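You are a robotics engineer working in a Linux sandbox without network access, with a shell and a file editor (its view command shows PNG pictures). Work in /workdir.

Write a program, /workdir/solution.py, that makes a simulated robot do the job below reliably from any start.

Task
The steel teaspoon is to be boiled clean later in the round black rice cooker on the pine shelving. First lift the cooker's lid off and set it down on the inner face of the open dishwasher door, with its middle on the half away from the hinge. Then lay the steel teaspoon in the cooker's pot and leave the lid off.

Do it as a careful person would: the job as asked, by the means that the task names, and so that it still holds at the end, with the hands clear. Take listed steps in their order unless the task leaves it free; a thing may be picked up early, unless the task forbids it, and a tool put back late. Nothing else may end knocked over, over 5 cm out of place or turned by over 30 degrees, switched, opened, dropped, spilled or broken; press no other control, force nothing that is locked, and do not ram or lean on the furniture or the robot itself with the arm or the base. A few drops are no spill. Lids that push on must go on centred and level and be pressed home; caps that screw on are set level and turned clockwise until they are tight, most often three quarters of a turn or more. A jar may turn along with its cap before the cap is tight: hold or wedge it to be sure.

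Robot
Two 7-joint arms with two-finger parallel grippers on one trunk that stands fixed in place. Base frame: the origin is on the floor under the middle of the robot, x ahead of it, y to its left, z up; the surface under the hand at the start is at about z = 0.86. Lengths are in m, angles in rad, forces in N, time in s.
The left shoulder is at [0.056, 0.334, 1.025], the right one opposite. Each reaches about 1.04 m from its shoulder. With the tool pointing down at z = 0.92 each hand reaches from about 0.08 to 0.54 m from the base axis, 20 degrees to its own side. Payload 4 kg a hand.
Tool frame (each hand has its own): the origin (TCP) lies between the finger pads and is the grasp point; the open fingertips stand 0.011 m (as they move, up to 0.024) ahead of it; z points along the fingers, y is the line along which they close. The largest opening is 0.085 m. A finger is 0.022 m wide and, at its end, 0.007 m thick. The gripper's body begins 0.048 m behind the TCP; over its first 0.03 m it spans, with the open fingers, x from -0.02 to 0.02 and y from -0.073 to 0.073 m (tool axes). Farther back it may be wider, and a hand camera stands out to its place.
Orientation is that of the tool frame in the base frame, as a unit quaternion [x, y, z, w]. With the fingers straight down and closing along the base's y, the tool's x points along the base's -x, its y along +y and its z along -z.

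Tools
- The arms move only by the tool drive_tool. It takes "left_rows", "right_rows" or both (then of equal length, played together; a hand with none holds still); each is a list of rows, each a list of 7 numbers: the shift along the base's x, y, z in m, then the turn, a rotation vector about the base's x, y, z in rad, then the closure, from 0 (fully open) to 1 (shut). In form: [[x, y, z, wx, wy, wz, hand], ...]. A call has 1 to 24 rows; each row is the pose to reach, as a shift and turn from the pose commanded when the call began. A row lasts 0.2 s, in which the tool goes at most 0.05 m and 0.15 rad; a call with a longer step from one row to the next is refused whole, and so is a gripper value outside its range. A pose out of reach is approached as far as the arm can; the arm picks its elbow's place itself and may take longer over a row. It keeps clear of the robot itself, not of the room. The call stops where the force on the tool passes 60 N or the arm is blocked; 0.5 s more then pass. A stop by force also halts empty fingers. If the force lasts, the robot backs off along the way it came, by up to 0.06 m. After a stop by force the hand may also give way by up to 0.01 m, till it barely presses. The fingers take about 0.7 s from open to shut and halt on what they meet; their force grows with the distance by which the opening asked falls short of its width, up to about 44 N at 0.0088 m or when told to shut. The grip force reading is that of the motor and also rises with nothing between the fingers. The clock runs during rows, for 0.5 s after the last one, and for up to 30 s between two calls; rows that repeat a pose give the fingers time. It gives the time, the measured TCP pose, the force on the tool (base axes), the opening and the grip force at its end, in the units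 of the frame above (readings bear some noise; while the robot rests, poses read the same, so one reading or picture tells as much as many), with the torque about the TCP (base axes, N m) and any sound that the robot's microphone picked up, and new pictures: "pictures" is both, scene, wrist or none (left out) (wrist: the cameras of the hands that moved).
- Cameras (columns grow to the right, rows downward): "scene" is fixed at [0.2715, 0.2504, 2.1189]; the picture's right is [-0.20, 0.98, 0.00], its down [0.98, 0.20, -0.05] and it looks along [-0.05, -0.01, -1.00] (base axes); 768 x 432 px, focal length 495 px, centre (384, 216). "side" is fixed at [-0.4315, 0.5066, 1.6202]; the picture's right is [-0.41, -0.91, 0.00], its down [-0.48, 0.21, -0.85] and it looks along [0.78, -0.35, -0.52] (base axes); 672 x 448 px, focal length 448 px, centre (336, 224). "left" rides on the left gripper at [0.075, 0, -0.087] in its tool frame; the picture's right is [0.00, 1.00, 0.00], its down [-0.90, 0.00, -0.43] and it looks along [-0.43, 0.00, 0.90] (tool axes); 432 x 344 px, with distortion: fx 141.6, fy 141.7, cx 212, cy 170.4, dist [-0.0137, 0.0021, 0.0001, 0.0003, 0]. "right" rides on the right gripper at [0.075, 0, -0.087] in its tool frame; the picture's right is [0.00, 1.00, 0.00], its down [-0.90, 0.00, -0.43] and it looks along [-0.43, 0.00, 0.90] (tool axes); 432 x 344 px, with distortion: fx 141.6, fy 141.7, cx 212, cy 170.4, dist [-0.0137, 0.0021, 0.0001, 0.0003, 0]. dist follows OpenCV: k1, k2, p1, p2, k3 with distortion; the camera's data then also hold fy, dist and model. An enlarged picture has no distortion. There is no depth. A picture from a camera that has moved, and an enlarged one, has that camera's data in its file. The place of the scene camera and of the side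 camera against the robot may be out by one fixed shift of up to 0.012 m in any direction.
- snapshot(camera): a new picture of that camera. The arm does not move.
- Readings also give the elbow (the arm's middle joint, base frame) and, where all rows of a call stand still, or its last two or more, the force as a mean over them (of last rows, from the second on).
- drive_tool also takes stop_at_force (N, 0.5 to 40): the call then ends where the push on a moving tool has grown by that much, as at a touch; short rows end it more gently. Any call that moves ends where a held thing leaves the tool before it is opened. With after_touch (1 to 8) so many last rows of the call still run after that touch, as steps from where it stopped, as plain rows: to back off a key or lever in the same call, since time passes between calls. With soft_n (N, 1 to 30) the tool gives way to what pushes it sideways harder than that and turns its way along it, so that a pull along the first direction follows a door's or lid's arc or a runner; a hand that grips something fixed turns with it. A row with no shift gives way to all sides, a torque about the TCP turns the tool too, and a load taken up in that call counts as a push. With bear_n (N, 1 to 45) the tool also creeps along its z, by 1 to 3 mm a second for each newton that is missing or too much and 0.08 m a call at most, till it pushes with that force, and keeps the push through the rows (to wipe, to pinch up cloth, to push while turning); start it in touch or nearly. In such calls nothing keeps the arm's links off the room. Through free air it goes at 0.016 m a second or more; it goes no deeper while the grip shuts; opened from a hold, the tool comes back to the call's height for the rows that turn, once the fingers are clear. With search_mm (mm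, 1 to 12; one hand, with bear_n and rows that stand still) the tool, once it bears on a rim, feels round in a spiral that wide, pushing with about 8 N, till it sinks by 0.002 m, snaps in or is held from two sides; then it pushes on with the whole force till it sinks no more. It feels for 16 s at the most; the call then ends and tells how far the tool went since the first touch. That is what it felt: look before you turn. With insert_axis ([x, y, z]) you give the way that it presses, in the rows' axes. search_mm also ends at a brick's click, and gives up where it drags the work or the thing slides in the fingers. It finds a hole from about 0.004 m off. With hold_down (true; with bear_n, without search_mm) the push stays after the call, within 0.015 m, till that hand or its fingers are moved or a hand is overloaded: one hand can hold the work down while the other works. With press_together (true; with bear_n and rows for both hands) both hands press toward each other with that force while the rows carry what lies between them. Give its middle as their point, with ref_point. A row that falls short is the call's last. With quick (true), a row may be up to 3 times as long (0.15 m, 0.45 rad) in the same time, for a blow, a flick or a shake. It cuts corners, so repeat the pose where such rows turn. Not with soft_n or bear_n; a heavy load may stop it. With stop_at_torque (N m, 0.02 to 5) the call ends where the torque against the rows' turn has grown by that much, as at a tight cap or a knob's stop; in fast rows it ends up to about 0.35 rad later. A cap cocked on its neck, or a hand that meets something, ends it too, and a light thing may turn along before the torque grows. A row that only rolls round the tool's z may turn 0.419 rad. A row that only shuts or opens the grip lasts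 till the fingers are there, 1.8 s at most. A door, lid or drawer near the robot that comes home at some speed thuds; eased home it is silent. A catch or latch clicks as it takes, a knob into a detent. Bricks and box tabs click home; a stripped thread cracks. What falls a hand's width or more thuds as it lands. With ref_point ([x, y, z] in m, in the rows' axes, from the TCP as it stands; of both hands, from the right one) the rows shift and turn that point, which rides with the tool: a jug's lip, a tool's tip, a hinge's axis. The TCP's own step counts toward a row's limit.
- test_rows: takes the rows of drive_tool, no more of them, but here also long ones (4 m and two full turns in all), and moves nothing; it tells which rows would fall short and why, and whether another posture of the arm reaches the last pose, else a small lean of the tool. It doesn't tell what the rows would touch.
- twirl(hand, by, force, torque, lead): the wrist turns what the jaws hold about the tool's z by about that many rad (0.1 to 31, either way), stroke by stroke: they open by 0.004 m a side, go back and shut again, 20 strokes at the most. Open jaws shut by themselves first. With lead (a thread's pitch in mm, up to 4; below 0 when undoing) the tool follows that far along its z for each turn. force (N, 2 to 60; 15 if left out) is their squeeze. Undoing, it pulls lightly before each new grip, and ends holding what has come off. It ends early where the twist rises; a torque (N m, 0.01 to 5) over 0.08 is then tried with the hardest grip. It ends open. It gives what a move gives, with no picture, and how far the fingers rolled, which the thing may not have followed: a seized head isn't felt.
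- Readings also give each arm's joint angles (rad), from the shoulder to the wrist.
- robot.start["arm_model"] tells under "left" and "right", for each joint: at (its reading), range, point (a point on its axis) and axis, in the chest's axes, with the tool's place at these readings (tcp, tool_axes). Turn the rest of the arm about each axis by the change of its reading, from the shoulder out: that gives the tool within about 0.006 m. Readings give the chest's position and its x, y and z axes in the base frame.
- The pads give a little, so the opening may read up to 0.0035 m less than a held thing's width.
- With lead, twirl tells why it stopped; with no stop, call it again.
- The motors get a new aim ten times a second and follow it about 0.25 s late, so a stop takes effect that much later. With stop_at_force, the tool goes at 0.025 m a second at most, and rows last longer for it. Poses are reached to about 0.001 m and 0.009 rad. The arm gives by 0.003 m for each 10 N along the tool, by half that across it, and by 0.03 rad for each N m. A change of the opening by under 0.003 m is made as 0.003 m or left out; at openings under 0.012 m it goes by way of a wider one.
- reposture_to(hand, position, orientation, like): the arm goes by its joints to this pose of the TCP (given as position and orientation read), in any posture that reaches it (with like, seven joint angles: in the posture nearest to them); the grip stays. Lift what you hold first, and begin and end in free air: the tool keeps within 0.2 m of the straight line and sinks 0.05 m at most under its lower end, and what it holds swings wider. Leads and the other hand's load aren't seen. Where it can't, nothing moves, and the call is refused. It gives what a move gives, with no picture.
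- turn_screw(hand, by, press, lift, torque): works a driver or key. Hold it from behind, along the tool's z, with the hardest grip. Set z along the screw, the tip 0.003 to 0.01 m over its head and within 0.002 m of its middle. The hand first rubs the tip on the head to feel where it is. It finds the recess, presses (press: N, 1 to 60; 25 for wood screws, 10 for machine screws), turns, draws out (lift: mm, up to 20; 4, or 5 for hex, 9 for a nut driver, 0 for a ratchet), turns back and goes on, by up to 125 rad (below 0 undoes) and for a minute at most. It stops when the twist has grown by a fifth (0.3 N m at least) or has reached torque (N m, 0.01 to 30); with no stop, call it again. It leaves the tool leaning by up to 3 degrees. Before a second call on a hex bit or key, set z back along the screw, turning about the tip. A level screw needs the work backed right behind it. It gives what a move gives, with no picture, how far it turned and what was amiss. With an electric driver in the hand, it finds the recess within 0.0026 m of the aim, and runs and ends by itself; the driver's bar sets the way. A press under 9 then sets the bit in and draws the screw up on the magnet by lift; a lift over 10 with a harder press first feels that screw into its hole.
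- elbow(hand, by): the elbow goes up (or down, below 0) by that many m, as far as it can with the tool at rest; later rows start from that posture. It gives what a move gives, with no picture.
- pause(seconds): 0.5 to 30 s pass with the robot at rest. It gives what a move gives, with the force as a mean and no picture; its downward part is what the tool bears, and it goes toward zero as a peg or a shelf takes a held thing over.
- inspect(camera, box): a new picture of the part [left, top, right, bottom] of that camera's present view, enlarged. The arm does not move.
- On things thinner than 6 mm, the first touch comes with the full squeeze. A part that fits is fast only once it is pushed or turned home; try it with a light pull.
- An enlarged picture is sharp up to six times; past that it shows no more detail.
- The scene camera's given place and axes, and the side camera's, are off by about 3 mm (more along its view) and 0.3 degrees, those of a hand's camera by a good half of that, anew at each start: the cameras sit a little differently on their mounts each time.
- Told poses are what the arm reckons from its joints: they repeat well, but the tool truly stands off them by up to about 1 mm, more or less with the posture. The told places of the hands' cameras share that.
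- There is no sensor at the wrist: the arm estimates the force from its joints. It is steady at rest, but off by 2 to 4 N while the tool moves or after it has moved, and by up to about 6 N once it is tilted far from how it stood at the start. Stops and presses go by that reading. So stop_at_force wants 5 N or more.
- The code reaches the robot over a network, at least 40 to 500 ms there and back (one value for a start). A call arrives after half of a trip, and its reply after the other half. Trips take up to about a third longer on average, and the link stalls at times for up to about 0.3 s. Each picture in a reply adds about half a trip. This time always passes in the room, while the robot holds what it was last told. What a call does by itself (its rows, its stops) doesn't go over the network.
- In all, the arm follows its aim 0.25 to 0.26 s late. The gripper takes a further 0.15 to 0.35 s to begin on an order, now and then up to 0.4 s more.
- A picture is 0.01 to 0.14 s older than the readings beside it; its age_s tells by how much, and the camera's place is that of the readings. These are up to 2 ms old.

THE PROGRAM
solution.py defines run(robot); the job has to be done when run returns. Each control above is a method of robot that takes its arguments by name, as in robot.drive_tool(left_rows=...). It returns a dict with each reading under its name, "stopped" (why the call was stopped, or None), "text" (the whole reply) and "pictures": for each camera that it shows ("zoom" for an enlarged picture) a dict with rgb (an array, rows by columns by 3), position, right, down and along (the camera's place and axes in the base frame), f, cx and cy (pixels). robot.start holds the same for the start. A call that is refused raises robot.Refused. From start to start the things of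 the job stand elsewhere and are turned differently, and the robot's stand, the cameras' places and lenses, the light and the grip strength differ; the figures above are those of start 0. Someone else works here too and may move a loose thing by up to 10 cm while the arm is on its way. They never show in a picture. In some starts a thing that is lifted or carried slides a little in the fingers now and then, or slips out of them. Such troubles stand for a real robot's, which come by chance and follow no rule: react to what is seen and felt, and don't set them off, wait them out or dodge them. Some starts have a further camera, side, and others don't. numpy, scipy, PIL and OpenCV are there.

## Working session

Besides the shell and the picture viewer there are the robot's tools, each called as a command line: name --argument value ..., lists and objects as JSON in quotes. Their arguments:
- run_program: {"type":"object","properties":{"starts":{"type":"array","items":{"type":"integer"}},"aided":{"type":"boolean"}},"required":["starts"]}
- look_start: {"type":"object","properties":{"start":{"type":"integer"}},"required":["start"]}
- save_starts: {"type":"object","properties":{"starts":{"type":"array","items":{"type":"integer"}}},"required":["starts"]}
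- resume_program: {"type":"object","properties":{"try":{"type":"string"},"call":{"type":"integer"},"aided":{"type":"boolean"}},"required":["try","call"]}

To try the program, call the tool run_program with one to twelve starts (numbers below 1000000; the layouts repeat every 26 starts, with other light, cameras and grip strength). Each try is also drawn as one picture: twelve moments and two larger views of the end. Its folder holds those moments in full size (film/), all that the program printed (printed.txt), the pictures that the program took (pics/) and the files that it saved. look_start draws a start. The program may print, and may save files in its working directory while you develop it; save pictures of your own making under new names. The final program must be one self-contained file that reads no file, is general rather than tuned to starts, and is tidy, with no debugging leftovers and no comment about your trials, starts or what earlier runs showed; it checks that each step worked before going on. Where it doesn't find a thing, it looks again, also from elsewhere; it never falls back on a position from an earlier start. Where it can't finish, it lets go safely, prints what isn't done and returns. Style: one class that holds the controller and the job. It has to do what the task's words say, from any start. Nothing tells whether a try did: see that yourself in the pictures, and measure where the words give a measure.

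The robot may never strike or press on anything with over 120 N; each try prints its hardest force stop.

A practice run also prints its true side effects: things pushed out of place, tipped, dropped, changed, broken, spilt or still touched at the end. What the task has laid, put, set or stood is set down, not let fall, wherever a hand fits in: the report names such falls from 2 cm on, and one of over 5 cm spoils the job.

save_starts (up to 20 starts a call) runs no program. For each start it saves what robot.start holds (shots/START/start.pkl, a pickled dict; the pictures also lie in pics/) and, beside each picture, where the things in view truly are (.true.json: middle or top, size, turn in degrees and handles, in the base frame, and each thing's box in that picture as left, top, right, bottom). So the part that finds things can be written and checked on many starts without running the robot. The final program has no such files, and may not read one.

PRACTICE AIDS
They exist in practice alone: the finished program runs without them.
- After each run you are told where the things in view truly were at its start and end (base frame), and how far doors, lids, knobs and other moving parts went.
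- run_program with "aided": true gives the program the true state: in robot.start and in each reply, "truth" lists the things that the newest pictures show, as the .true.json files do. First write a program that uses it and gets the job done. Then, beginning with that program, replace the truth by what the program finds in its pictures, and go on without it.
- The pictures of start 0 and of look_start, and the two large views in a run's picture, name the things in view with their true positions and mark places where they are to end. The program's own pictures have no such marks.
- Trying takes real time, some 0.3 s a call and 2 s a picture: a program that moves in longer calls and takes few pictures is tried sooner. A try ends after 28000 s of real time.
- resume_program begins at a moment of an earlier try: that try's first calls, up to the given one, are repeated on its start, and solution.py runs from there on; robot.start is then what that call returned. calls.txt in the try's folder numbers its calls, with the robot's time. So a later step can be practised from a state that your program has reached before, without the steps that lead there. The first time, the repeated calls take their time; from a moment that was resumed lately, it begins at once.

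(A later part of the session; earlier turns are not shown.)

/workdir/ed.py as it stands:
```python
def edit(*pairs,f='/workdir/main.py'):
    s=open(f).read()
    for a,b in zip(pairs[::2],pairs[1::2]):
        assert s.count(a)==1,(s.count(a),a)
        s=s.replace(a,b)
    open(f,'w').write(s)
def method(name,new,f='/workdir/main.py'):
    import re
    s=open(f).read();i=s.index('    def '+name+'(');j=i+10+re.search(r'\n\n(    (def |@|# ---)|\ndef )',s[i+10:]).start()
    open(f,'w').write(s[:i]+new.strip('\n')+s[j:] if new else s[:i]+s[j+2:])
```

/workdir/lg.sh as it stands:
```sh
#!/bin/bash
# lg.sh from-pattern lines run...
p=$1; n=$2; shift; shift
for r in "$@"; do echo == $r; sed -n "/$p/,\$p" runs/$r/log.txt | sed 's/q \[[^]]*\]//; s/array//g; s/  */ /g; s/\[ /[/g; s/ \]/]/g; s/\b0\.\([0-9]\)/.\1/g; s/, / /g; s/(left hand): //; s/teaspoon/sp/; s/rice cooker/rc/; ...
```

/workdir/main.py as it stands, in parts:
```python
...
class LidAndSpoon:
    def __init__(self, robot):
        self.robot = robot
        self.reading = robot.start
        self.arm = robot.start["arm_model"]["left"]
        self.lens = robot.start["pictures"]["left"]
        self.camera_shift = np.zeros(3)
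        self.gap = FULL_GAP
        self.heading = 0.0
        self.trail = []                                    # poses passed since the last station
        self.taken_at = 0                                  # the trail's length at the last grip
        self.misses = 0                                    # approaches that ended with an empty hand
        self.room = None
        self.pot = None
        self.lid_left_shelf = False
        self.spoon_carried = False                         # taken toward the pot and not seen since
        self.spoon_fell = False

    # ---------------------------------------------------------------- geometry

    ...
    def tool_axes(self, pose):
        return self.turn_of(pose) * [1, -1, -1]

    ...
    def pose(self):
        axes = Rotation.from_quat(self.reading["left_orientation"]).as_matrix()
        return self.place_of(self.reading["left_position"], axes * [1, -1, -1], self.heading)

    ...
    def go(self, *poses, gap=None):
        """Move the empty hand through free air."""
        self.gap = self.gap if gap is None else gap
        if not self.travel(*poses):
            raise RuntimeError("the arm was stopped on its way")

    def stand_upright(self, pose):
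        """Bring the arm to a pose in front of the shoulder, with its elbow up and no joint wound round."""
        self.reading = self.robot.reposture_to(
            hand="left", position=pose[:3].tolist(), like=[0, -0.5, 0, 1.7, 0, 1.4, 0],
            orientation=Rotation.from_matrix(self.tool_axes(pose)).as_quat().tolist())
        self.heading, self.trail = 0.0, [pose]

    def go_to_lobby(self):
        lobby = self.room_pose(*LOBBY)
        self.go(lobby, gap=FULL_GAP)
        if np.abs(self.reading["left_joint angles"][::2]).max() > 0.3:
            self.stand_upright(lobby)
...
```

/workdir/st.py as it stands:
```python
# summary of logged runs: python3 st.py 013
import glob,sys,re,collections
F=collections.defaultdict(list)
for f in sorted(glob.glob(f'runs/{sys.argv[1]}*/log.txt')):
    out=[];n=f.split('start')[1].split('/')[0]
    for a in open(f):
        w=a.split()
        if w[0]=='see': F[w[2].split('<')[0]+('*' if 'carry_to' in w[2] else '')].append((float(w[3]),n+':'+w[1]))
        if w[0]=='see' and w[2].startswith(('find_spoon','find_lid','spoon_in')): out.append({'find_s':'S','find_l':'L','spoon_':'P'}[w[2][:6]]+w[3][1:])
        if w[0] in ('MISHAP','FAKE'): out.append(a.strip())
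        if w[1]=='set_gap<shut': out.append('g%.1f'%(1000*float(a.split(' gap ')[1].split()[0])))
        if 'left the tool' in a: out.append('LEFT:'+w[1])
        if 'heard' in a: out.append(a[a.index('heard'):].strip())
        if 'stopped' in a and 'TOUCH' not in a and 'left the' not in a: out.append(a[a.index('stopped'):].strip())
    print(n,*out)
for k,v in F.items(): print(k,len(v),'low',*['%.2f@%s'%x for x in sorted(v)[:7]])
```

```bash
cd /workdir && cp main.py solution.py; sed -i "s/if w\[0\]=='MISHAP'/if w[0] in ('MISHAP','FAKE')/" st.py; python3 st.py 016
```

```text
10 L.45 g42.9 L.53 S.35 S.43 g6.4 FAKE move S.15 S.24 g6.1 S.42 g6.1 S.65 g8.0 P.31 L.52
14 L.43 g42.8 L.52 S.28 S.26 g6.1 FAKE move S.19 g3.2 S.22 g6.1 S.34 g8.0 P.26 L.54
15 L.54 g43.2 L.47 S.4 g6.0 FAKE move S.23 g6.0 S.51 g6.0 S.49 g8.0 FAKE spoon drop P.05 P.05 P.06 S.08 S.09 S.12 S.17 S.14 S.16 MISHAP RuntimeError: the teaspoon was not found P.04 P.04 P.06 S.08 S.11 S.12 S.17 S.14 S.18 MISHAP RuntimeError: the teaspoon was not found P.05 P.05 P.06 S.09 S.11 S.11 S.18 S.16 S.16 MISHAP RuntimeError: the teaspoon was not found
24 L.39 g43.3 L.45 S.19 g6.1 FAKE move S.16 g6.1 S.19 g6.1 S.19 g6.1 S.29 g8.0 P.25 L.46
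5 L.41 g43.1 FAKE lid drop L.34 g43.1 L.56 S.3 S.3 g5.9 FAKE move S.26 g5.9 S.44 g5.9 S.6 g8.4 P.34 L.55
8 L.54 g42.9 FAKE lid drop L.37 g42.9 L.45 S.37 S.21 g5.9 FAKE move S.34 g5.9 S.24 g5.9 S.38 g8.1 P.43 L.45
find_door 12 low 0.30@5:1 0.39@14:2 0.41@10:1 0.41@8:1 0.43@14:1 0.44@15:1 0.49@10:2
find_lid 19 low 0.34@5:5 0.37@8:5 0.39@24:3 0.41@5:3 0.43@14:3 0.45@10:3 0.45@24:5
knob_from_close 16 low 0.25@5:6 0.25@5:6 0.26@5:4 0.26@8:6 0.27@10:4 0.31@14:4 0.31@24:4
find_pot 6 low 0.34@5:8 0.37@15:6 0.39@14:6 0.40@10:6 0.42@8:8 0.43@24:6
find_spoon 48 low 0.08@15:22 0.08@15:31 0.09@15:23 0.09@15:40 0.11@15:32 0.11@15:41 0.11@15:42
spoon_from_close 56 low 0.02@8:11 0.04@10:8 0.04@5:11 0.06@14:8 0.17@10:11 0.19@24:14 0.19@24:17
pot_from_close* 5 low 0.24@5:24 0.28@10:22 0.35@8:24 0.36@24:22 0.39@14:21
pot_from_close 14 low 0.23@5:25 0.26@10:23 0.27@15:38 0.29@15:20 0.29@15:29 0.30@15:39 0.31@15:30
spoon_in_pot 14 low 0.04@15:28 0.04@15:29 0.05@15:19 0.05@15:20 0.05@15:37 0.05@15:38 0.06@15:21
```

```bash
cd /workdir && ./lg.sh 'see 3 find_lid' 26 016_start14; grep -n 'TRUE rice cooker \[' runs/016_start14/log.txt runs/013_start66/log.txt;  ./lg.sh 'FAKE move' 34 016_start14
```

```text
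== 016_start14
 see 3 find_lid<lid_step .43 [.62 .389 .978] [0. 0. 0.]
 plan (([.62  .389 1.033]) ([4. -38. 6.]) 'clear' .02 2 .0)
8 grip_lid<lid_step 18.5 [.574 .385 1.092] F [3.0 -2.5 -1.5] gap .0705 
 see 4 knob_from_close<grip_lid .31 [.621 .39 .978] [0. 0. 0.]
 see 4 knob_from_close<grip_lid .62 [.62 .389 .978] [0. 0. 0.]
10 grip_lid<lid_step 19.7 [.591 .386 1.065] F [2.6 -2.6 .2] gap .0705 
11 touch_down<grip_lid 24.0 [.614 .388 1.032] F [3.1 -4.3 -1.0] gap .0705 
12 set_gap<shut 26.1 [.614 .388 1.033] F [3.2 -3.5 2.0] gap .0428 
 TRUE rc lid [.621 .388 1.01] 77.0 0 [.978 1.041] HAND [-9 1 23] [5 0 5]
13 carry<carry_lid 27.6 [.614 .388 1.057] F [3.6 -2.8 -4.8] gap .0428 
 TRUE rc lid [.621 .389 1.034] 78.0 0 [1.002 1.065] HAND [-8 0 23] [6 0 4]
14 carry<carry_lid 33.0 [.25 -.005 1.102] F [3.0 -3.7 -4.8] gap .0428 
 TRUE rc lid [.253 -.011 1.079] 13.0 1 [1.045 1.112] HAND [-8 0 23] [6 0 5]
15 carry<carry_lid 34.1 [.227 -.047 1.1] F [2.8 -2.3 -4.4] gap .0428 
 TRUE rc lid [.23 -.054 1.077] 5.0 0 [1.044 1.109] HAND [-8 0 23] [6 0 5]
16 touch_down<carry_lid 39.0 [.226 -.047 1.065] F [1.8 -2.7 -1.2] gap .0428 row 22 TOUCH
 TRUE rc lid [.228 -.054 1.042] 6.0 1 [1.008 1.076] HAND [-9 1 22] [6 0 5]
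17 set_gap<release_lid 40.7 [.227 -.047 1.065] F [2.8 -3.4 .3] gap .0699 
 TRUE rc lid [.229 -.055 1.041] 6.0 2 [1.005 1.076] HAND [-9 1 24] [6 0 6]
18 release_lid<carry_lid 41.7 [.212 -.012 1.122] F [3.5 -2.2 -1.5] gap .0699 
 see 5 find_lid<lid_step .52 [.225 -.056 1.009] [0. 0. 0.]
 see 6 find_pot<spoon_step .39 [.619 .384 0.] [0. 0. 0.]
 see 7 find_spoon<spoon_step .28 [.216 .563 1.078] [0. 0. 252.3]
 plan (([.234 .602 1.106]) ([-4. 14. 71.]) 'clear' .017 3 .1)
28 grip_spoon<spoon_step 56.6 [.24 .604 1.165] F [.6 -1.6 2.0] gap .038 
 TRUE sp [.249 .622 1.085] -107.0 7 [1.076 1.094]
runs/016_start14/log.txt:10:      TRUE rice cooker [0.619, 0.387, 0.922] 78.0 0 [0.86, 0.985]
runs/013_start66/log.txt:10:      TRUE rice cooker [0.62, 0.388, 0.922] 78.0 0 [0.86, 0.985]
== 016_start14
 FAKE move
43 carry<shift_to_edge 85.1 [.189 .671 1.119] F [1.2 -.5 1.1] gap .0061 
 TRUE sp [.184 .684 1.104] -104.0 31 [1.086 1.122] HAND [10 0 18] [29 0 20]
44 touch_down<shift_to_edge 87.6 [.189 .67 1.107] F [.7 -.1 .9] gap .0061 
 TRUE sp [.185 .683 1.092] -104.0 31 [1.074 1.11] HAND [10 0 18] [29 0 20]
45 set_gap<release_spoon 89.0 [.189 .67 1.108] F [.2 -.2 .7] gap .0181 
 TRUE sp [.181 .686 1.085] -104.0 17 [1.074 1.097] HAND [10 -1 27] [29 0 30]
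46 release_spoon<shift_to_edge 91.2 [.268 .531 1.18] F [-1.2 -.4 .3] gap .0181 
 TRUE sp [.181 .686 1.085] -104.0 18 [1.074 1.097]
 see 12 find_spoon<spoon_step .19 [.169 .643 1.078] [0. 0. 254.3]
 plan (([.189 .68  1.107]) ([3. 24. -107.]) 'clear' .009 3 .2)
51 grip_spoon<spoon_step 106.7 [.265 .539 1.185] F [.2 -.6 1.8] gap .0376 
52 grip_spoon<spoon_step 110.9 [.202 .678 1.165] F [.2 -.6 1.3] gap .0376 
 see 13 spoon_from_close<grip_spoon .26 [.165 .639 1.078] [0. 0. 253.6]
54 grip_spoon<spoon_step 113.3 [.194 .676 1.125] F [.4 -.4 1.2] gap .0376 
 see 14 spoon_from_close<grip_spoon .25 [.165 .641 1.078] [0. 0. 252.9]
56 grip_spoon<spoon_step 115.4 [.194 .677 1.125] F [-.3 -.5 1.0] gap .0177 
57 touch_down<grip_spoon 119.1 [.188 .677 1.106] F [-.7 -.7 2.8] gap .0177 row 15 TOUCH
58 set_gap<shut 120.5 [.188 .677 1.106] F [-.5 .0 2.8] gap .0032 
 TRUE sp [.185 .685 1.088] -99.0 67 [1.069 1.108] HAND [-8 -3 18] [-28 -1 18]
 plan (([.273 .631 1.112]) ([0. 0. -108.]) 'clear' .014 2 .0)
59 carry<shift_to_edge 121.6 [.209 .665 1.115] F [.9 .0 1.6] gap .0032 
 TRUE sp [.209 .673 1.097] -100.0 73 [1.078 1.116] HAND [-8 -3 18] [-28 -1 18]
60 carry<shift_to_edge 123.2 [.272 .631 1.112] F [1.0 -.5 .9] gap .0032 
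 TRUE sp [.278 .638 1.094] -100.0 91 [1.078 1.111] HAND [-9 -3 18] [-28 -1 18]
61 touch_down<shift_to_edge 125.4 [.273 .631 1.106] F [1.8 -1.1 2.2] gap .0032 row 8 TOUCH
 TRUE sp [.278 .638 1.088] -100.0 91 [1.068 1.109] HAND [-9 -3 18] [-28 -1 19]
62 set_gap<release_spoon 126.9 [.273 .631 1.106] F [2.0 -1.1 1.6] gap .0181 
 TRUE sp [.282 .637 1.086] -97.0 36 [1.072 1.101] HAND [-9 -7 20] [-28 -3 20]
63 release_spoon<shift_to_edge 128.7 [.268 .531 1.18] F [2.5 -1.6 .8] gap .0181 
 TRUE sp [.288 .636 1.085] -97.0 13 [1.075 1.096]
 see 15 find_spoon<spoon_step .22 [.282 .59 1.078] [0. 0. 263.5]
 plan (([.286 .63  1.102]) ([0. -0. 83.]) 'clear' .029 3 .1)
70 grip_spoon<spoon_step 148.1 [.286 .629 1.163] F [.3 -1.3 .8] gap .0384 
```

```bash
cd /workdir && python3 - <<'EOF'
from ed import *
method('stand_upright','''
    def stand_upright(self, pose):
        """Bring the arm to a pose in front of the shoulder, with its elbow up and no joint wound round."""
        try:
            self.reading = self.robot.reposture_to(
                hand="left", position=pose[:3].tolist(), like=[0, -0.5, 0, 1.7, 0, 1.4, 0],
                orientation=Rotation.from_matrix(self.tool_axes(pose)).as_quat().tolist())
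        except self.robot.Refused:
            self.go(pose)
        self.heading, self.trail = 0.0, [pose]
''')
edit('''        self.spoon_fell = False

    # ---''','''        self.spoon_fell = False                            # taken toward the pot and not laid there

    # ---''')
EOF
python3 - <<'EOF'
import ast,re
s=open('/workdir/main.py').read();t=ast.parse(s)
print(max(map(len,s.split('\n'))))
for n in ast.walk(t):
    if isinstance(n,ast.FunctionDef):
        if len(re.findall(r'\b'+n.name+r'\b',s))<2: print('unused def',n.name)
        st={x.id for x in ast.walk(n) if isinstance(x,ast.Name) and isinstance(x.ctx,ast.Store)}|{a.arg for a in n.args.args};ld={x.id for x in ast.walk(n) if isinstance(x,ast.Name) and isinstance(x.ctx,ast.Load)}
        if st-ld-{'_','self'}: print(n.name,st-ld)
for c in set(re.findall(r'\b[A-Z][A-Z_]{2,}\b',s)):
    if len(re.findall(r'\b'+c+r'\b',s))<2: print('once',c)
EOF
sed -n '/def shift_to_edge/,/def laying_paths/p' main.py; cp main.py solution.py; cp main.py main_v5.py; grep -n "truth\|open(\|pickle" solution.py
```

```text
118
unused def __init__
candidates {'score'}
once ZYX
once INTER_LINEAR
    def shift_to_edge(self, held):
        """Carry the pinched spoon low over the sill and set it down with its handle over the edge.

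        Where the hand can't turn it so, or holds it badly, it is set down in the open for a new pinch.
        """
        start, lift = self.pose, 0.01
        lying = self.turn_of(start) @ self.turn_of(held)
        heading, square = np.degrees(np.arctan2(lying[1, 0], lying[0, 0])), np.degrees(self.room[5]) + 90

        def holding(neck, by):
            turn = self.attitude(heading + by, 0)
            bowl = self.placed(self.room, [*neck, SILL_Z + lift]) - NECK * turn[:, 0]
            return self.pose_holding(held, bowl, turn, start[5] + np.radians(by))

        def toward(pose, part):
            return self.backed(start + part * (pose - start), up=(1 - part) * lift)

        unturned = holding(TURNING_SPOT, 0)
        upright = np.r_[self.placed(self.room, [*TURNING_SPOT, SILL_Z + TIP + lift]), 0, 0, start[5]]
        options = [(cost / part, [toward(pose, 0.25), toward(pose, part)])
                   for cost, pose in ((20, unturned), (35, upright)) for part in (1, 0.75, 0.5, 0.3)]
        if np.linalg.norm(self.placed(held, [NECK, 0, 0]) + [0, 0, TIP]) < 0.04:
            for by in (square - heading) % 360 - np.array([0, 360]):
                turning = [holding(TURNING_SPOT, part) for part in np.linspace(0, by, int(abs(by) / 30) + 2)]
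                edge = holding([TURNING_SPOT[0], SILL_EDGE + ON_SILL + NECK], by)
                options.append(((by / 150) ** 2, [toward(unturned, 0.25), *turning, edge]))
        *way, last = self.best_path(options, PINCH_GAP)
        if self.carry(*way, step=0.015):
            lies_flat = self.reading["left_finger_gap"] > 0.0045
            if not lies_flat and len(way) > 1 or self.carry(last, step=0.015):
                self.touch_down(self.backed(self.pose, up=-lift), 0.003)
        self.release_spoon()

    def laying_paths(self, held):
```

run_program --starts '[78,80,82,84,86,88,90,92,95,99]'

```text
start 78: the program ran to its end; ended at 212 s after 99 calls; force stops 0; side effects: none; picture: runs/017_start78/film.png
truly, at the start (base frame, m): rice cooker lid middle [0.576, 0.324, 1.01], turned 41.0 degrees; open dishwasher door top [0.205, -0.049, 1.008], turned 0.0 degrees; teaspoon middle [0.301, 0.64, 1.085], turned -76.0 degrees; towel roll middle [0.566, -0.27, 1.051]; sign slider middle [0.542, -0.227, 1.278], slid to 0.0 (shut 0.0, open 0.058); dishwasher sign middle [0.571, -0.222, 1.278], turned 0.0 degrees; sugar jar middle [0.517, 0.312, 1.511], turned -90.0 degrees; vinegar mister button middle [0.653, -0.38, 0.981], slid to -0.0 (shut 0.0, open 0.004); vinegar mister cap middle [0.653, -0.38, 0.978], turned -70.0 degrees; wooden scrubbing brush middle [0.49, -0.52, 0.907], turned 0.0 degrees; rice jar middle [0.506, 0.442, 1.509], turned -90.0 degrees; dishwasher door middle [0.281, -0.05, 0.987], turned to 89.0 degrees (shut 0.0, open 89.0); sump cover middle [0.535, -0.077, 0.987], turned 0.0 degrees; lentils jar middle [0.533, 0.152, 1.526], turned -88.0 degrees; water mister cap middle [0.684, -0.429, 0.978], turned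 -70.0 degrees; vinegar mister middle [0.653, -0.38, 0.915], turned -70.0 degrees
truly, at the end (base frame, m): rice cooker lid middle [0.229, -0.046, 1.041], turned -23.0 degrees; open dishwasher door top [0.205, -0.049, 1.008], turned 0.0 degrees; teaspoon middle [0.579, 0.324, 0.922], turned 178.0 degrees; cooker top [0.576, 0.324, 0.915], turned 41.0 degrees; towel roll middle [0.566, -0.27, 1.051]; sign slider middle [0.542, -0.227, 1.278], slid to 0.0 (shut 0.0, open 0.058); dishwasher sign middle [0.571, -0.222, 1.278], turned 0.0 degrees; vinegar mister cap middle [0.653, -0.38, 0.978], turned -70.0 degrees; wooden scrubbing brush middle [0.49, -0.52, 0.907], turned 0.0 degrees; rice cooker middle [0.576, 0.324, 0.922], turned 41.0 degrees; dishwasher door middle [0.281, -0.049, 0.987], turned to 89.0 degrees (shut 0.0, open 89.0); sump cover middle [0.535, -0.077, 0.987], turned 0.0 degrees; water mister cap middle [0.684, -0.429, 0.978], turned -70.0 degrees; sugar jar middle [0.517, 0.312, 1.511], turned -90.0 degrees; vinegar mister middle [0.653, -0.38, 0.915], turned -70.0 degrees; lid middle [0.48, -0.172, 0.812], turned 0.0 degrees
truly, parts that move: sign slider slides from 0 (shut) to 58 (open) mm: 0 at the start, 0 to 0 on the way, 0 at the end; vinegar mister button slides from 0 (shut) to 4 (open) mm: -0 at the start, -0 to -0 on the way, -0 at the end; dishwasher door turns from 0 (shut) to 89 (open) degrees: 89 at the start, 89 to 89 on the way, 89 at the end; tub light button slides from 0 (shut) to 2 (open) mm: -0 at the start, -0 to -0 on the way, -0 at the end; rice cooker heat dial turns from 210 (shut) to 0 (open) degrees: 210 at the start, 210 to 210 on the way, 210 at the end; water tank slides from 0 (shut) to 200 (open) mm: 0 at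 the start, 0 to 0 on the way, 0 at the end
Done: the lid is on the dishwasher door and the teaspoon is in the pot.

start 80: the program ran to its end; ended at 189 s after 89 calls; force stops 0; side effects: none; picture: runs/017_start80/film.png
truly, at the start (base frame, m): rice cooker lid middle [0.633, 0.395, 1.01], turned -90.0 degrees; open dishwasher door top [0.205, -0.049, 1.008], turned 0.0 degrees; teaspoon middle [0.33, 0.589, 1.085], turned 169.0 degrees; towel roll middle [0.566, -0.27, 1.051]; vinegar mister button middle [0.653, -0.38, 0.981], slid to -0.0 (shut 0.0, open 0.004); vinegar mister cap middle [0.653, -0.38, 0.978], turned -70.0 degrees; wooden scrubbing brush middle [0.49, -0.52, 0.907], turned 0.0 degrees; dishwasher door middle [0.281, -0.05, 0.987], turned to 89.0 degrees (shut 0.0, open 89.0); sump cover middle [0.535, -0.077, 0.987], turned 0.0 degrees; water mister cap middle [0.684, -0.429, 0.978], turned -70.0 degrees; vinegar mister middle [0.653, -0.38, 0.915], turned -70.0 degrees; sugar jar middle [0.517, 0.312, 1.511], turned -90.0 degrees; lid middle [0.48, -0.172, 0.812], turned 0.0 degrees; tub light button middle [0.479, -0.034, 1.336], slid to -0.0 (shut 0.0, open 0.002); water tank middle [0.527, -0.049, 0.905], slid to 0.0 (shut 0.0, open 0.2); water mister middle [0.684, -0.429, 0.915], turned -70.0 degrees
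truly, at the end (base frame, m): rice cooker lid middle [0.229, -0.049, 1.041], turned -162.0 degrees; open dishwasher door top [0.205, -0.049, 1.008], turned 0.0 degrees; teaspoon middle [0.636, 0.398, 0.922], turned -170.0 degrees; cooker top [0.633, 0.395, 0.915], turned -90.0 degrees; towel roll middle [0.566, -0.27, 1.051]; rice cooker heat dial middle [0.523, 0.394, 0.912], turned to 210.0 degrees (shut 210.0, open 0.0); vinegar mister button middle [0.653, -0.38, 0.981], slid to -0.0 (shut 0.0, open 0.004); vinegar mister cap middle [0.653, -0.38, 0.978], turned -70.0 degrees; wooden scrubbing brush middle [0.49, -0.52, 0.907], turned 0.0 degrees; dishwasher door middle [0.281, -0.049, 0.987], turned to 89.0 degrees (shut 0.0, open 89.0); sump cover middle [0.535, -0.077, 0.987], turned 0.0 degrees; water mister cap middle [0.684, -0.429, 0.978], turned -70.0 degrees; sugar jar middle [0.517, 0.312, 1.511], turned -90.0 degrees; vinegar mister middle [0.653, -0.38, 0.915], turned -70.0 degrees; lid middle [0.48, -0.172, 0.812], turned 0.0 degrees; rice cooker middle [0.633, 0.395, 0.922], turned -90.0 degrees
truly, parts that move: vinegar mister button slides from 0 (shut) to 4 (open) mm: -0 at the start, -0 to -0 on the way, -0 at the end; dishwasher door turns from 0 (shut) to 89 (open) degrees: 89 at the start, 89 to 89 on the way, 89 at the end; tub light button slides from 0 (shut) to 2 (open) mm: -0 at the start, -0 to -0 on the way, -0 at the end; water tank slides from 0 (shut) to 200 (open) mm: 0 at the start, 0 to 0 on the way, 0 at the end; rice cooker heat dial turns from 210 (shut) to 0 (open) degrees: 210 at the start, 210 to 210 on the way, 210 at the end
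Done: the lid is on the dishwasher door and the teaspoon is in the pot.

start 82: the program ran to its end; ended at 149 s after 70 calls; force stops 0; side effects: none; picture: runs/017_start82/film.png
truly, at the start (base frame, m): rice cooker lid middle [0.596, 0.381, 1.01], turned -78.0 degrees; open dishwasher door top [0.205, -0.049, 1.008], turned 0.0 degrees; teaspoon middle [0.28, 0.705, 1.085], turned -79.0 degrees; towel roll middle [0.566, -0.27, 1.051]; rice jar middle [0.506, 0.442, 1.509], turned -90.0 degrees; sugar jar middle [0.517, 0.312, 1.511], turned -90.0 degrees; vinegar mister cap middle [0.653, -0.38, 0.978], turned -70.0 degrees; wooden scrubbing brush middle [0.49, -0.52, 0.907], turned 0.0 degrees; dishwasher door middle [0.281, -0.05, 0.987], turned to 89.0 degrees (shut 0.0, open 89.0); sump cover middle [0.535, -0.077, 0.987], turned 0.0 degrees; water mister cap middle [0.684, -0.429, 0.978], turned -70.0 degrees; vinegar mister middle [0.653, -0.38, 0.915], turned -70.0 degrees; lentils jar middle [0.533, 0.152, 1.526], turned -88.0 degrees; lid middle [0.48, -0.172, 0.812], turned 0.0 degrees; tub light button middle [0.479, -0.034, 1.336], slid to -0.0 (shut 0.0, open 0.002); rice cooker heat dial middle [0.488, 0.358, 0.912], turned to 210.0 degrees (shut 210.0, open 0.0)
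truly, at the end (base frame, m): rice cooker lid middle [0.228, -0.047, 1.041], turned -149.0 degrees; open dishwasher door top [0.205, -0.049, 1.008], turned 0.0 degrees; teaspoon middle [0.598, 0.38, 0.922], turned -177.0 degrees; cooker top [0.596, 0.381, 0.915], turned -78.0 degrees; towel roll middle [0.566, -0.27, 1.051]; rice cooker heat dial middle [0.488, 0.358, 0.912], turned to 210.0 degrees (shut 210.0, open 0.0); vinegar mister button middle [0.653, -0.38, 0.981], slid to -0.0 (shut 0.0, open 0.004); vinegar mister cap middle [0.653, -0.38, 0.978], turned -70.0 degrees; wooden scrubbing brush middle [0.49, -0.52, 0.907], turned 0.0 degrees; dishwasher door middle [0.281, -0.049, 0.987], turned to 89.0 degrees (shut 0.0, open 89.0); sump cover middle [0.535, -0.077, 0.987], turned 0.0 degrees; rice cooker middle [0.596, 0.381, 0.922], turned -78.0 degrees; water mister cap middle [0.684, -0.429, 0.978], turned -70.0 degrees; sugar jar middle [0.517, 0.312, 1.511], turned -90.0 degrees; vinegar mister middle [0.653, -0.38, 0.915], turned -70.0 degrees; lid middle [0.48, -0.172, 0.812], turned 0.0 degrees
truly, parts that move: dishwasher door turns from 0 (shut) to 89 (open) degrees: 89 at the start, 89 to 89 on the way, 89 at the end; tub light button slides from 0 (shut) to 2 (open) mm: -0 at the start, -0 to -0 on the way, -0 at the end; rice cooker heat dial turns from 210 (shut) to 0 (open) degrees: 210 at the start, 210 to 210 on the way, 210 at the end; herbs jar lid turns from 0 (shut) to 150 (open) degrees: -0 at the start, -0 to -0 on the way, -0 at the end; water tank slides from 0 (shut) to 200 (open) mm: 0 at the start, 0 to 0 on the way, 0 at the end; chilli jar lid turns from 0 (shut) to 150 (open) degrees: -0 at the start, -0 to -0 on the way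, -0 at the end; beans jar lid turns from 0 (shut) to 150 (open) degrees: -0 at the start, -0 to -0 on the way, -0 at the end; vinegar mister button slides from 0 (shut) to 4 (open) mm: -0 at the start, -0 to -0 on the way, -0 at the end
Done: the lid is on the dishwasher door and the teaspoon is in the pot.

start 84: the program ran to its end; ended at 146 s after 72 calls; force stops 0; side effects: none; picture: runs/017_start84/film.png
truly, at the start (base frame, m): rice cooker lid middle [0.628, 0.381, 1.01], turned -118.0 degrees; open dishwasher door top [0.205, -0.049, 1.008], turned 0.0 degrees; teaspoon middle [0.245, 0.706, 1.085], turned 112.0 degrees; towel roll middle [0.566, -0.27, 1.051]; vinegar mister button middle [0.653, -0.38, 0.981], slid to -0.0 (shut 0.0, open 0.004); vinegar mister cap middle [0.653, -0.38, 0.978], turned -70.0 degrees; wooden scrubbing brush middle [0.49, -0.52, 0.907], turned 0.0 degrees; dishwasher door middle [0.281, -0.05, 0.987], turned to 89.0 degrees (shut 0.0, open 89.0); sump cover middle [0.535, -0.077, 0.987], turned 0.0 degrees; sugar jar middle [0.517, 0.312, 1.511], turned -90.0 degrees; potted plant middle [0.024, 0.609, 1.185], turned 0.0 degrees; rice jar middle [0.506, 0.442, 1.509], turned -90.0 degrees; water mister button middle [0.684, -0.429, 0.981], slid to -0.0 (shut 0.0, open 0.004); water mister cap middle [0.684, -0.429, 0.978], turned -70.0 degrees; vinegar mister middle [0.653, -0.38, 0.915], turned -70.0 degrees; lid middle [0.48, -0.172, 0.812], turned 0.0 degrees
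truly, at the end (base frame, m): rice cooker lid middle [0.231, -0.048, 1.041], turned 171.0 degrees; open dishwasher door top [0.205, -0.049, 1.008], turned 0.0 degrees; teaspoon middle [0.633, 0.382, 0.922], turned -171.0 degrees; cooker top [0.628, 0.381, 0.915], turned -118.0 degrees; towel roll middle [0.566, -0.27, 1.051]; rice cooker heat dial middle [0.531, 0.432, 0.912], turned to 210.0 degrees (shut 210.0, open 0.0); vinegar mister button middle [0.653, -0.38, 0.981], slid to -0.0 (shut 0.0, open 0.004); vinegar mister cap middle [0.653, -0.38, 0.978], turned -70.0 degrees; wooden scrubbing brush middle [0.49, -0.52, 0.907], turned 0.0 degrees; dishwasher door middle [0.281, -0.049, 0.987], turned to 89.0 degrees (shut 0.0, open 89.0); sump cover middle [0.535, -0.077, 0.987], turned 0.0 degrees; water mister button middle [0.684, -0.429, 0.981], slid to -0.0 (shut 0.0, open 0.004); water mister cap middle [0.684, -0.429, 0.978], turned -70.0 degrees; sugar jar middle [0.517, 0.312, 1.511], turned -90.0 degrees; vinegar mister middle [0.653, -0.38, 0.915], turned -70.0 degrees; lid middle [0.48, -0.172, 0.812], turned 0.0 degrees
truly, parts that move: vinegar mister button slides from 0 (shut) to 4 (open) mm: -0 at the start, -0 to -0 on the way, -0 at the end; dishwasher door turns from 0 (shut) to 89 (open) degrees: 89 at the start, 89 to 89 on the way, 89 at the end; water mister button slides from 0 (shut) to 4 (open) mm: -0 at the start, -0 to -0 on the way, -0 at the end; tub light button slides from 0 (shut) to 2 (open) mm: -0 at the start, -0 to -0 on the way, -0 at the end; rice cooker heat dial turns from 210 (shut) to 0 (open) degrees: 210 at the start, 210 to 210 on the way, 210 at the end; turmeric jar lid turns from 0 (shut) to 150 (open) degrees: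 -0 at the start, -0 to -0 on the way, -0 at the end; water tank slides from 0 (shut) to 200 (open) mm: 0 at the start, 0 to 0 on the way, 0 at the end; beans jar lid turns from 0 (shut) to 150 (open) degrees: -0 at the start, -0 to -0 on the way, -0 at the end
Done: the lid is on the dishwasher door and the teaspoon is in the pot.

start 86: the program ran to its end; ended at 145 s after 69 calls; force stops 0; side effects: none; picture: runs/017_start86/film.png
truly, at the start (base frame, m): rice cooker lid middle [0.583, 0.424, 1.01], turned 0.0 degrees; open dishwasher door top [0.205, -0.049, 1.008], turned 0.0 degrees; teaspoon middle [0.293, 0.661, 1.085], turned -120.0 degrees; towel roll middle [0.566, -0.27, 1.051]; vinegar mister button middle [0.653, -0.38, 0.981], slid to -0.0 (shut 0.0, open 0.004); vinegar mister cap middle [0.653, -0.38, 0.978], turned -70.0 degrees; wooden scrubbing brush middle [0.49, -0.52, 0.907], turned 0.0 degrees; dishwasher door middle [0.281, -0.05, 0.987], turned to 89.0 degrees (shut 0.0, open 89.0); sump cover middle [0.535, -0.077, 0.987], turned 0.0 degrees; water mister button middle [0.684, -0.429, 0.981], slid to -0.0 (shut 0.0, open 0.004); water mister cap middle [0.684, -0.429, 0.978], turned -70.0 degrees; vinegar mister middle [0.653, -0.38, 0.915], turned -70.0 degrees; sugar jar middle [0.517, 0.312, 1.511], turned -90.0 degrees; lid middle [0.48, -0.172, 0.812], turned 0.0 degrees; tub light button middle [0.479, -0.034, 1.336], slid to -0.0 (shut 0.0, open 0.002); water tank middle [0.527, -0.049, 0.905], slid to 0.0 (shut 0.0, open 0.2)
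truly, at the end (base frame, m): rice cooker lid middle [0.231, -0.046, 1.041], turned -76.0 degrees; open dishwasher door top [0.205, -0.049, 1.008], turned 0.0 degrees; teaspoon middle [0.585, 0.425, 0.922], turned -171.0 degrees; cooker top [0.583, 0.424, 0.915], turned 0.0 degrees; towel roll middle [0.566, -0.27, 1.051]; vinegar mister button middle [0.653, -0.38, 0.981], slid to -0.0 (shut 0.0, open 0.004); vinegar mister cap middle [0.653, -0.38, 0.978], turned -70.0 degrees; wooden scrubbing brush middle [0.49, -0.52, 0.907], turned 0.0 degrees; dishwasher door middle [0.281, -0.049, 0.987], turned to 89.0 degrees (shut 0.0, open 89.0); rice cooker heat dial middle [0.583, 0.314, 0.912], turned to 210.0 degrees (shut 210.0, open 0.0); sump cover middle [0.535, -0.077, 0.987], turned 0.0 degrees; rice cooker middle [0.583, 0.424, 0.922], turned 0.0 degrees; water mister button middle [0.684, -0.429, 0.981], slid to -0.0 (shut 0.0, open 0.004); water mister cap middle [0.684, -0.429, 0.978], turned -70.0 degrees; sugar jar middle [0.517, 0.312, 1.511], turned -90.0 degrees; vinegar mister middle [0.653, -0.38, 0.915], turned -70.0 degrees
truly, parts that move: vinegar mister button slides from 0 (shut) to 4 (open) mm: -0 at the start, -0 to -0 on the way, -0 at the end; dishwasher door turns from 0 (shut) to 89 (open) degrees: 89 at the start, 89 to 89 on the way, 89 at the end; water mister button slides from 0 (shut) to 4 (open) mm: -0 at the start, -0 to -0 on the way, -0 at the end; tub light button slides from 0 (shut) to 2 (open) mm: -0 at the start, -0 to -0 on the way, -0 at the end; water tank slides from 0 (shut) to 200 (open) mm: 0 at the start, 0 to 0 on the way, 0 at the end; rice cooker heat dial turns from 210 (shut) to 0 (open) degrees: 210 at the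 start, 210 to 210 on the way, 210 at the end
Done: the lid is on the dishwasher door and the teaspoon is in the pot.

start 88: the program ran to its end; ended at 175 s after 80 calls; force stops 0; side effects: none; picture: runs/017_start88/film.png
truly, at the start (base frame, m): rice cooker lid middle [0.551, 0.352, 1.01], turned -107.0 degrees; open dishwasher door top [0.205, 0.001, 1.008], turned 0.0 degrees; teaspoon middle [0.306, 0.74, 1.085], turned -51.0 degrees; towel roll middle [0.566, -0.22, 1.051]; wooden scrubbing brush middle [0.49, -0.47, 0.907], turned 0.0 degrees; sugar jar middle [0.517, 0.362, 1.511], turned -90.0 degrees; vinegar mister button middle [0.653, -0.33, 0.981], slid to -0.0 (shut 0.0, open 0.004); vinegar mister cap middle [0.653, -0.33, 0.978], turned -70.0 degrees; lentils jar middle [0.533, 0.202, 1.526], turned -88.0 degrees; water mister cap middle [0.684, -0.379, 0.978], turned -70.0 degrees; rice jar middle [0.506, 0.492, 1.509], turned -90.0 degrees; vinegar mister middle [0.653, -0.33, 0.915], turned -70.0 degrees; rice cooker heat dial middle [0.447, 0.385, 0.912], turned to 210.0 degrees (shut 210.0, open 0.0); sugar jar clip middle [0.452, 0.362, 1.585], turned to -0.0 degrees (shut 0.0, open 80.0); tub light button middle [0.479, 0.016, 1.336], slid to -0.0 (shut 0.0, open 0.002); sump cover middle [0.535, -0.027, 0.987], turned 0.0 degrees
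truly, at the end (base frame, m): rice cooker lid middle [0.229, 0.0, 1.041], turned -172.0 degrees; open dishwasher door top [0.205, 0.001, 1.008], turned 0.0 degrees; teaspoon middle [0.555, 0.346, 0.922], turned -179.0 degrees; cooker top [0.551, 0.352, 0.915], turned -107.0 degrees; towel roll middle [0.566, -0.22, 1.051]; rice cooker heat dial middle [0.447, 0.385, 0.912], turned to 210.0 degrees (shut 210.0, open 0.0); wooden scrubbing brush middle [0.49, -0.47, 0.907], turned 0.0 degrees; rice cooker middle [0.551, 0.352, 0.922], turned -107.0 degrees; vinegar mister button middle [0.653, -0.33, 0.981], slid to -0.0 (shut 0.0, open 0.004); vinegar mister cap middle [0.653, -0.33, 0.978], turned -70.0 degrees; vinegar mister middle [0.653, -0.33, 0.915], turned -70.0 degrees; sugar jar middle [0.517, 0.362, 1.511], turned -90.0 degrees; sump cover middle [0.535, -0.027, 0.987], turned 0.0 degrees; dishwasher door middle [0.281, 0.001, 0.987], turned to 89.0 degrees (shut 0.0, open 89.0); turmeric jar lid middle [0.501, 0.313, 0.809], turned to -0.0 degrees (shut 0.0, open 150.0); water mister middle [0.684, -0.379, 0.915], turned -70.0 degrees
truly, parts that move: vinegar mister button slides from 0 (shut) to 4 (open) mm: -0 at the start, -0 to -0 on the way, -0 at the end; rice cooker heat dial turns from 210 (shut) to 0 (open) degrees: 210 at the start, 210 to 210 on the way, 210 at the end; sugar jar clip turns from 0 (shut) to 80 (open) degrees: -0 at the start, -0 to -0 on the way, -0 at the end; tub light button slides from 0 (shut) to 2 (open) mm: -0 at the start, -0 to -0 on the way, -0 at the end; dishwasher door turns from 0 (shut) to 89 (open) degrees: 89 at the start, 89 to 89 on the way, 89 at the end; turmeric jar lid turns from 0 (shut) to 150 (open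) degrees: -0 at the start, -0 to -0 on the way, -0 at the end; herbs jar lid turns from 0 (shut) to 150 (open) degrees: -0 at the start, -0 to -0 on the way, -0 at the end; herbs jar clip turns from 0 (shut) to 80 (open) degrees: -0 at the start, -0 to -0 on the way, -0 at the end
Done: the lid is on the dishwasher door and the teaspoon is in the pot.

start 90: the program ran to its end; ended at 139 s after 68 calls; force stops 0; side effects: none; picture: runs/017_start90/film.png
truly, at the start (base frame, m): rice cooker lid middle [0.587, 0.31, 1.01], turned -7.0 degrees; open dishwasher door top [0.205, -0.049, 1.008], turned 0.0 degrees; teaspoon middle [0.311, 0.621, 1.085], turned 141.0 degrees; towel roll middle [0.566, -0.27, 1.051]; sugar jar middle [0.517, 0.312, 1.511], turned -90.0 degrees; vinegar mister button middle [0.653, -0.38, 0.981], slid to -0.0 (shut 0.0, open 0.004); vinegar mister cap middle [0.653, -0.38, 0.978], turned -70.0 degrees; wooden scrubbing brush middle [0.49, -0.52, 0.907], turned 0.0 degrees; dishwasher door middle [0.281, -0.05, 0.987], turned to 89.0 degrees (shut 0.0, open 89.0); rice jar middle [0.506, 0.442, 1.509], turned -90.0 degrees; sump cover middle [0.535, -0.077, 0.987], turned 0.0 degrees; water mister button middle [0.684, -0.429, 0.981], slid to -0.0 (shut 0.0, open 0.004); water mister cap middle [0.684, -0.429, 0.978], turned -70.0 degrees; vinegar mister middle [0.653, -0.38, 0.915], turned -70.0 degrees; lid middle [0.48, -0.172, 0.812], turned 0.0 degrees; lentils jar middle [0.533, 0.152, 1.526], turned -88.0 degrees
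truly, at the end (base frame, m): rice cooker lid middle [0.23, -0.043, 1.041], turned -71.0 degrees; open dishwasher door top [0.205, -0.049, 1.008], turned 0.0 degrees; teaspoon middle [0.587, 0.305, 0.922], turned 176.0 degrees; cooker top [0.587, 0.31, 0.915], turned -7.0 degrees; towel roll middle [0.566, -0.27, 1.051]; vinegar mister button middle [0.653, -0.38, 0.981], slid to -0.0 (shut 0.0, open 0.004); vinegar mister cap middle [0.653, -0.38, 0.978], turned -70.0 degrees; wooden scrubbing brush middle [0.49, -0.52, 0.907], turned 0.0 degrees; dishwasher door middle [0.281, -0.049, 0.987], turned to 89.0 degrees (shut 0.0, open 89.0); rice cooker middle [0.587, 0.31, 0.922], turned -7.0 degrees; sump cover middle [0.535, -0.077, 0.987], turned 0.0 degrees; rice cooker heat dial middle [0.573, 0.201, 0.912], turned to 210.0 degrees (shut 210.0, open 0.0); water mister cap middle [0.684, -0.429, 0.978], turned -70.0 degrees; sugar jar middle [0.517, 0.312, 1.511], turned -90.0 degrees; vinegar mister middle [0.653, -0.38, 0.915], turned -70.0 degrees; lid middle [0.48, -0.172, 0.812], turned 0.0 degrees
truly, parts that move: vinegar mister button slides from 0 (shut) to 4 (open) mm: -0 at the start, -0 to -0 on the way, -0 at the end; dishwasher door turns from 0 (shut) to 89 (open) degrees: 89 at the start, 89 to 89 on the way, 89 at the end; water mister button slides from 0 (shut) to 4 (open) mm: -0 at the start, -0 to -0 on the way, -0 at the end; tub light button slides from 0 (shut) to 2 (open) mm: -0 at the start, -0 to -0 on the way, -0 at the end; rice cooker heat dial turns from 210 (shut) to 0 (open) degrees: 210 at the start, 210 to 210 on the way, 210 at the end; chilli jar lid turns from 0 (shut) to 150 (open) degrees: -0 at the start, -0 to -0 on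 the way, -0 at the end; water tank slides from 0 (shut) to 200 (open) mm: 0 at the start, 0 to 0 on the way, 0 at the end
Done: the lid is on the dishwasher door and the teaspoon is in the pot.

start 92: the program ran to its end; ended at 163 s after 78 calls; force stops 0; side effects: none; picture: runs/017_start92/film.png
truly, at the start (base frame, m): rice cooker lid middle [0.623, 0.389, 1.01], turned 77.0 degrees; open dishwasher door top [0.205, -0.049, 1.008], turned 0.0 degrees; teaspoon middle [0.232, 0.61, 1.085], turned -107.0 degrees; towel roll middle [0.566, -0.27, 1.051]; vinegar mister button middle [0.653, -0.38, 0.981], slid to -0.0 (shut 0.0, open 0.004); vinegar mister cap middle [0.653, -0.38, 0.978], turned -70.0 degrees; wooden scrubbing brush middle [0.49, -0.52, 0.907], turned 0.0 degrees; dishwasher door middle [0.281, -0.05, 0.987], turned to 89.0 degrees (shut 0.0, open 89.0); sump cover middle [0.535, -0.077, 0.987], turned 0.0 degrees; sugar jar middle [0.517, 0.312, 1.511], turned -90.0 degrees; potted plant middle [0.024, 0.609, 1.185], turned 0.0 degrees; rice jar middle [0.506, 0.442, 1.509], turned -90.0 degrees; water mister button middle [0.684, -0.429, 0.981], slid to -0.0 (shut 0.0, open 0.004); water mister cap middle [0.684, -0.429, 0.978], turned -70.0 degrees; vinegar mister middle [0.653, -0.38, 0.915], turned -70.0 degrees; lid middle [0.48, -0.172, 0.812], turned 0.0 degrees
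truly, at the end (base frame, m): rice cooker lid middle [0.231, -0.05, 1.041], turned 7.0 degrees; open dishwasher door top [0.205, -0.049, 1.008], turned 0.0 degrees; teaspoon middle [0.623, 0.384, 0.922], turned -175.0 degrees; cooker top [0.62, 0.388, 0.915], turned 78.0 degrees; towel roll middle [0.566, -0.27, 1.051]; vinegar mister button middle [0.653, -0.38, 0.981], slid to -0.0 (shut 0.0, open 0.004); vinegar mister cap middle [0.653, -0.38, 0.978], turned -70.0 degrees; wooden scrubbing brush middle [0.49, -0.52, 0.907], turned 0.0 degrees; dishwasher door middle [0.281, -0.049, 0.987], turned to 89.0 degrees (shut 0.0, open 89.0); sump cover middle [0.535, -0.077, 0.987], turned 0.0 degrees; water mister button middle [0.684, -0.429, 0.981], slid to -0.0 (shut 0.0, open 0.004); water mister cap middle [0.684, -0.429, 0.978], turned -70.0 degrees; sugar jar middle [0.517, 0.312, 1.511], turned -90.0 degrees; vinegar mister middle [0.653, -0.38, 0.915], turned -70.0 degrees; rice cooker middle [0.62, 0.388, 0.922], turned 78.0 degrees; lid middle [0.48, -0.172, 0.812], turned 0.0 degrees
truly, parts that move: vinegar mister button slides from 0 (shut) to 4 (open) mm: -0 at the start, -0 to -0 on the way, -0 at the end; dishwasher door turns from 0 (shut) to 89 (open) degrees: 89 at the start, 89 to 89 on the way, 89 at the end; water mister button slides from 0 (shut) to 4 (open) mm: -0 at the start, -0 to -0 on the way, -0 at the end; tub light button slides from 0 (shut) to 2 (open) mm: -0 at the start, -0 to -0 on the way, -0 at the end; turmeric jar lid turns from 0 (shut) to 150 (open) degrees: -0 at the start, -0 to -0 on the way, -0 at the end; water tank slides from 0 (shut) to 200 (open) mm: 0 at the start, 0 to 0 on the way, 0 at the end; beans jar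 lid turns from 0 (shut) to 150 (open) degrees: -0 at the start, -0 to -0 on the way, -0 at the end
Done: the lid is on the dishwasher door and the teaspoon is in the pot.

start 95: the program ran to its end; ended at 146 s after 73 calls; force stops 0; side effects: none; picture: runs/017_start95/film.png
truly, at the start (base frame, m): rice cooker lid middle [0.631, 0.37, 1.01], turned -113.0 degrees; open dishwasher door top [0.255, 0.001, 1.008], turned 0.0 degrees; teaspoon middle [0.305, 0.716, 1.085], turned -23.0 degrees; towel roll middle [0.616, -0.22, 1.051]; wooden scrubbing brush middle [0.54, -0.47, 0.907], turned 0.0 degrees; sugar jar middle [0.567, 0.362, 1.511], turned -90.0 degrees; vinegar mister cap middle [0.703, -0.33, 0.978], turned -70.0 degrees; lentils jar middle [0.583, 0.202, 1.526], turned -88.0 degrees; dishwasher door middle [0.331, 0.0, 0.987], turned to 89.0 degrees (shut 0.0, open 89.0); rice jar middle [0.556, 0.492, 1.509], turned -90.0 degrees; sugar jar clip middle [0.502, 0.362, 1.585], turned to -0.0 degrees (shut 0.0, open 80.0); tub light button middle [0.529, 0.016, 1.336], slid to -0.0 (shut 0.0, open 0.002); sump cover middle [0.585, -0.027, 0.987], turned 0.0 degrees; vinegar mister middle [0.703, -0.33, 0.915], turned -70.0 degrees; rice cooker heat dial middle [0.53, 0.413, 0.912], turned to 210.0 degrees (shut 210.0, open 0.0); lid middle [0.53, -0.122, 0.812], turned 0.0 degrees
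truly, at the end (base frame, m): rice cooker lid middle [0.28, 0.006, 1.041], turned -173.0 degrees; open dishwasher door top [0.255, 0.001, 1.008], turned 0.0 degrees; teaspoon middle [0.635, 0.373, 0.922], turned -173.0 degrees; cooker top [0.631, 0.37, 0.915], turned -113.0 degrees; rice cooker heat dial middle [0.53, 0.413, 0.912], turned to 210.0 degrees (shut 210.0, open 0.0); towel roll middle [0.616, -0.22, 1.051]; wooden scrubbing brush middle [0.54, -0.47, 0.907], turned 0.0 degrees; rice cooker middle [0.631, 0.37, 0.922], turned -113.0 degrees; sugar jar middle [0.567, 0.362, 1.511], turned -90.0 degrees; vinegar mister cap middle [0.703, -0.33, 0.978], turned -70.0 degrees; dishwasher door middle [0.331, 0.001, 0.987], turned to 89.0 degrees (shut 0.0, open 89.0); dishwasher filter middle [0.585, 0.091, 0.98], turned 0.0 degrees; turmeric jar clip middle [0.516, 0.293, 0.787], turned to -0.0 degrees (shut 0.0, open 80.0); rice jar middle [0.556, 0.492, 1.509], turned -90.0 degrees; sump cover middle [0.585, -0.027, 0.987], turned 0.0 degrees; vinegar mister middle [0.703, -0.33, 0.915], turned -70.0 degrees
truly, parts that move: dishwasher door turns from 0 (shut) to 89 (open) degrees: 89 at the start, 89 to 89 on the way, 89 at the end; sugar jar clip turns from 0 (shut) to 80 (open) degrees: -0 at the start, -0 to -0 on the way, -0 at the end; tub light button slides from 0 (shut) to 2 (open) mm: -0 at the start, -0 to -0 on the way, -0 at the end; rice cooker heat dial turns from 210 (shut) to 0 (open) degrees: 210 at the start, 210 to 210 on the way, 210 at the end; buckwheat jar clip turns from 0 (shut) to 80 (open) degrees: -0 at the start, -0 to -0 on the way, -0 at the end; water tank slides from 0 (shut) to 200 (open) mm: 0 at the start, 0 to 0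 on the way, 0 at the end; turmeric jar clip turns from 0 (shut) to 80 (open) degrees: -0 at the start, -0 to -0 on the way, -0 at the end; rice jar clip turns from 0 (shut) to 80 (open) degrees: -0 at the start, -0 to -0 on the way, -0 at the end
Done: the lid is on the dishwasher door and the teaspoon is in the pot.

start 99: the program ran to its end; ended at 178 s after 84 calls; force stops 0; side effects: none; picture: runs/017_start99/film.png
truly, at the start (base frame, m): rice cooker lid middle [0.559, 0.422, 1.01], turned -8.0 degrees; open dishwasher door top [0.205, -0.049, 1.008], turned 0.0 degrees; teaspoon middle [0.335, 0.702, 1.085], turned 146.0 degrees; towel roll middle [0.566, -0.27, 1.051]; vinegar mister button middle [0.653, -0.38, 0.981], slid to -0.0 (shut 0.0, open 0.004); vinegar mister cap middle [0.653, -0.38, 0.978], turned -70.0 degrees; wooden scrubbing brush middle [0.49, -0.52, 0.907], turned 0.0 degrees; dishwasher door middle [0.281, -0.05, 0.987], turned to 89.0 degrees (shut 0.0, open 89.0); sugar jar middle [0.517, 0.312, 1.511], turned -90.0 degrees; sump cover middle [0.535, -0.077, 0.987], turned 0.0 degrees; rice jar middle [0.506, 0.442, 1.509], turned -90.0 degrees; water mister button middle [0.684, -0.429, 0.981], slid to -0.0 (shut 0.0, open 0.004); water mister cap middle [0.684, -0.429, 0.978], turned -70.0 degrees; vinegar mister middle [0.653, -0.38, 0.915], turned -70.0 degrees; lid middle [0.48, -0.172, 0.812], turned 0.0 degrees; potted plant middle [0.024, 0.609, 1.185], turned 0.0 degrees
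truly, at the end (base frame, m): rice cooker lid middle [0.23, -0.047, 1.041], turned -83.0 degrees; open dishwasher door top [0.205, -0.049, 1.008], turned 0.0 degrees; teaspoon middle [0.562, 0.424, 0.922], turned -166.0 degrees; cooker top [0.559, 0.422, 0.915], turned -8.0 degrees; towel roll middle [0.566, -0.27, 1.051]; rice cooker heat dial middle [0.544, 0.313, 0.912], turned to 210.0 degrees (shut 210.0, open 0.0); vinegar mister button middle [0.653, -0.38, 0.981], slid to -0.0 (shut 0.0, open 0.004); vinegar mister cap middle [0.653, -0.38, 0.978], turned -70.0 degrees; wooden scrubbing brush middle [0.49, -0.52, 0.907], turned 0.0 degrees; rice cooker middle [0.559, 0.422, 0.922], turned -8.0 degrees; dishwasher door middle [0.281, -0.049, 0.987], turned to 89.0 degrees (shut 0.0, open 89.0); sump cover middle [0.535, -0.077, 0.987], turned 0.0 degrees; water mister button middle [0.684, -0.429, 0.981], slid to -0.0 (shut 0.0, open 0.004); water mister cap middle [0.684, -0.429, 0.978], turned -70.0 degrees; sugar jar middle [0.517, 0.312, 1.511], turned -90.0 degrees; vinegar mister middle [0.653, -0.38, 0.915], turned -70.0 degrees
truly, parts that move: vinegar mister button slides from 0 (shut) to 4 (open) mm: -0 at the start, -0 to -0 on the way, -0 at the end; dishwasher door turns from 0 (shut) to 89 (open) degrees: 89 at the start, 89 to 89 on the way, 89 at the end; water mister button slides from 0 (shut) to 4 (open) mm: -0 at the start, -0 to -0 on the way, -0 at the end; tub light button slides from 0 (shut) to 2 (open) mm: -0 at the start, -0 to -0 on the way, -0 at the end; rice cooker heat dial turns from 210 (shut) to 0 (open) degrees: 210 at the start, 210 to 210 on the way, 210 at the end; water tank slides from 0 (shut) to 200 (open) mm: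 0 at the start, 0 to 0 on the way, 0 at the end
Done: the lid is on the dishwasher door and the teaspoon is in the pot.
```

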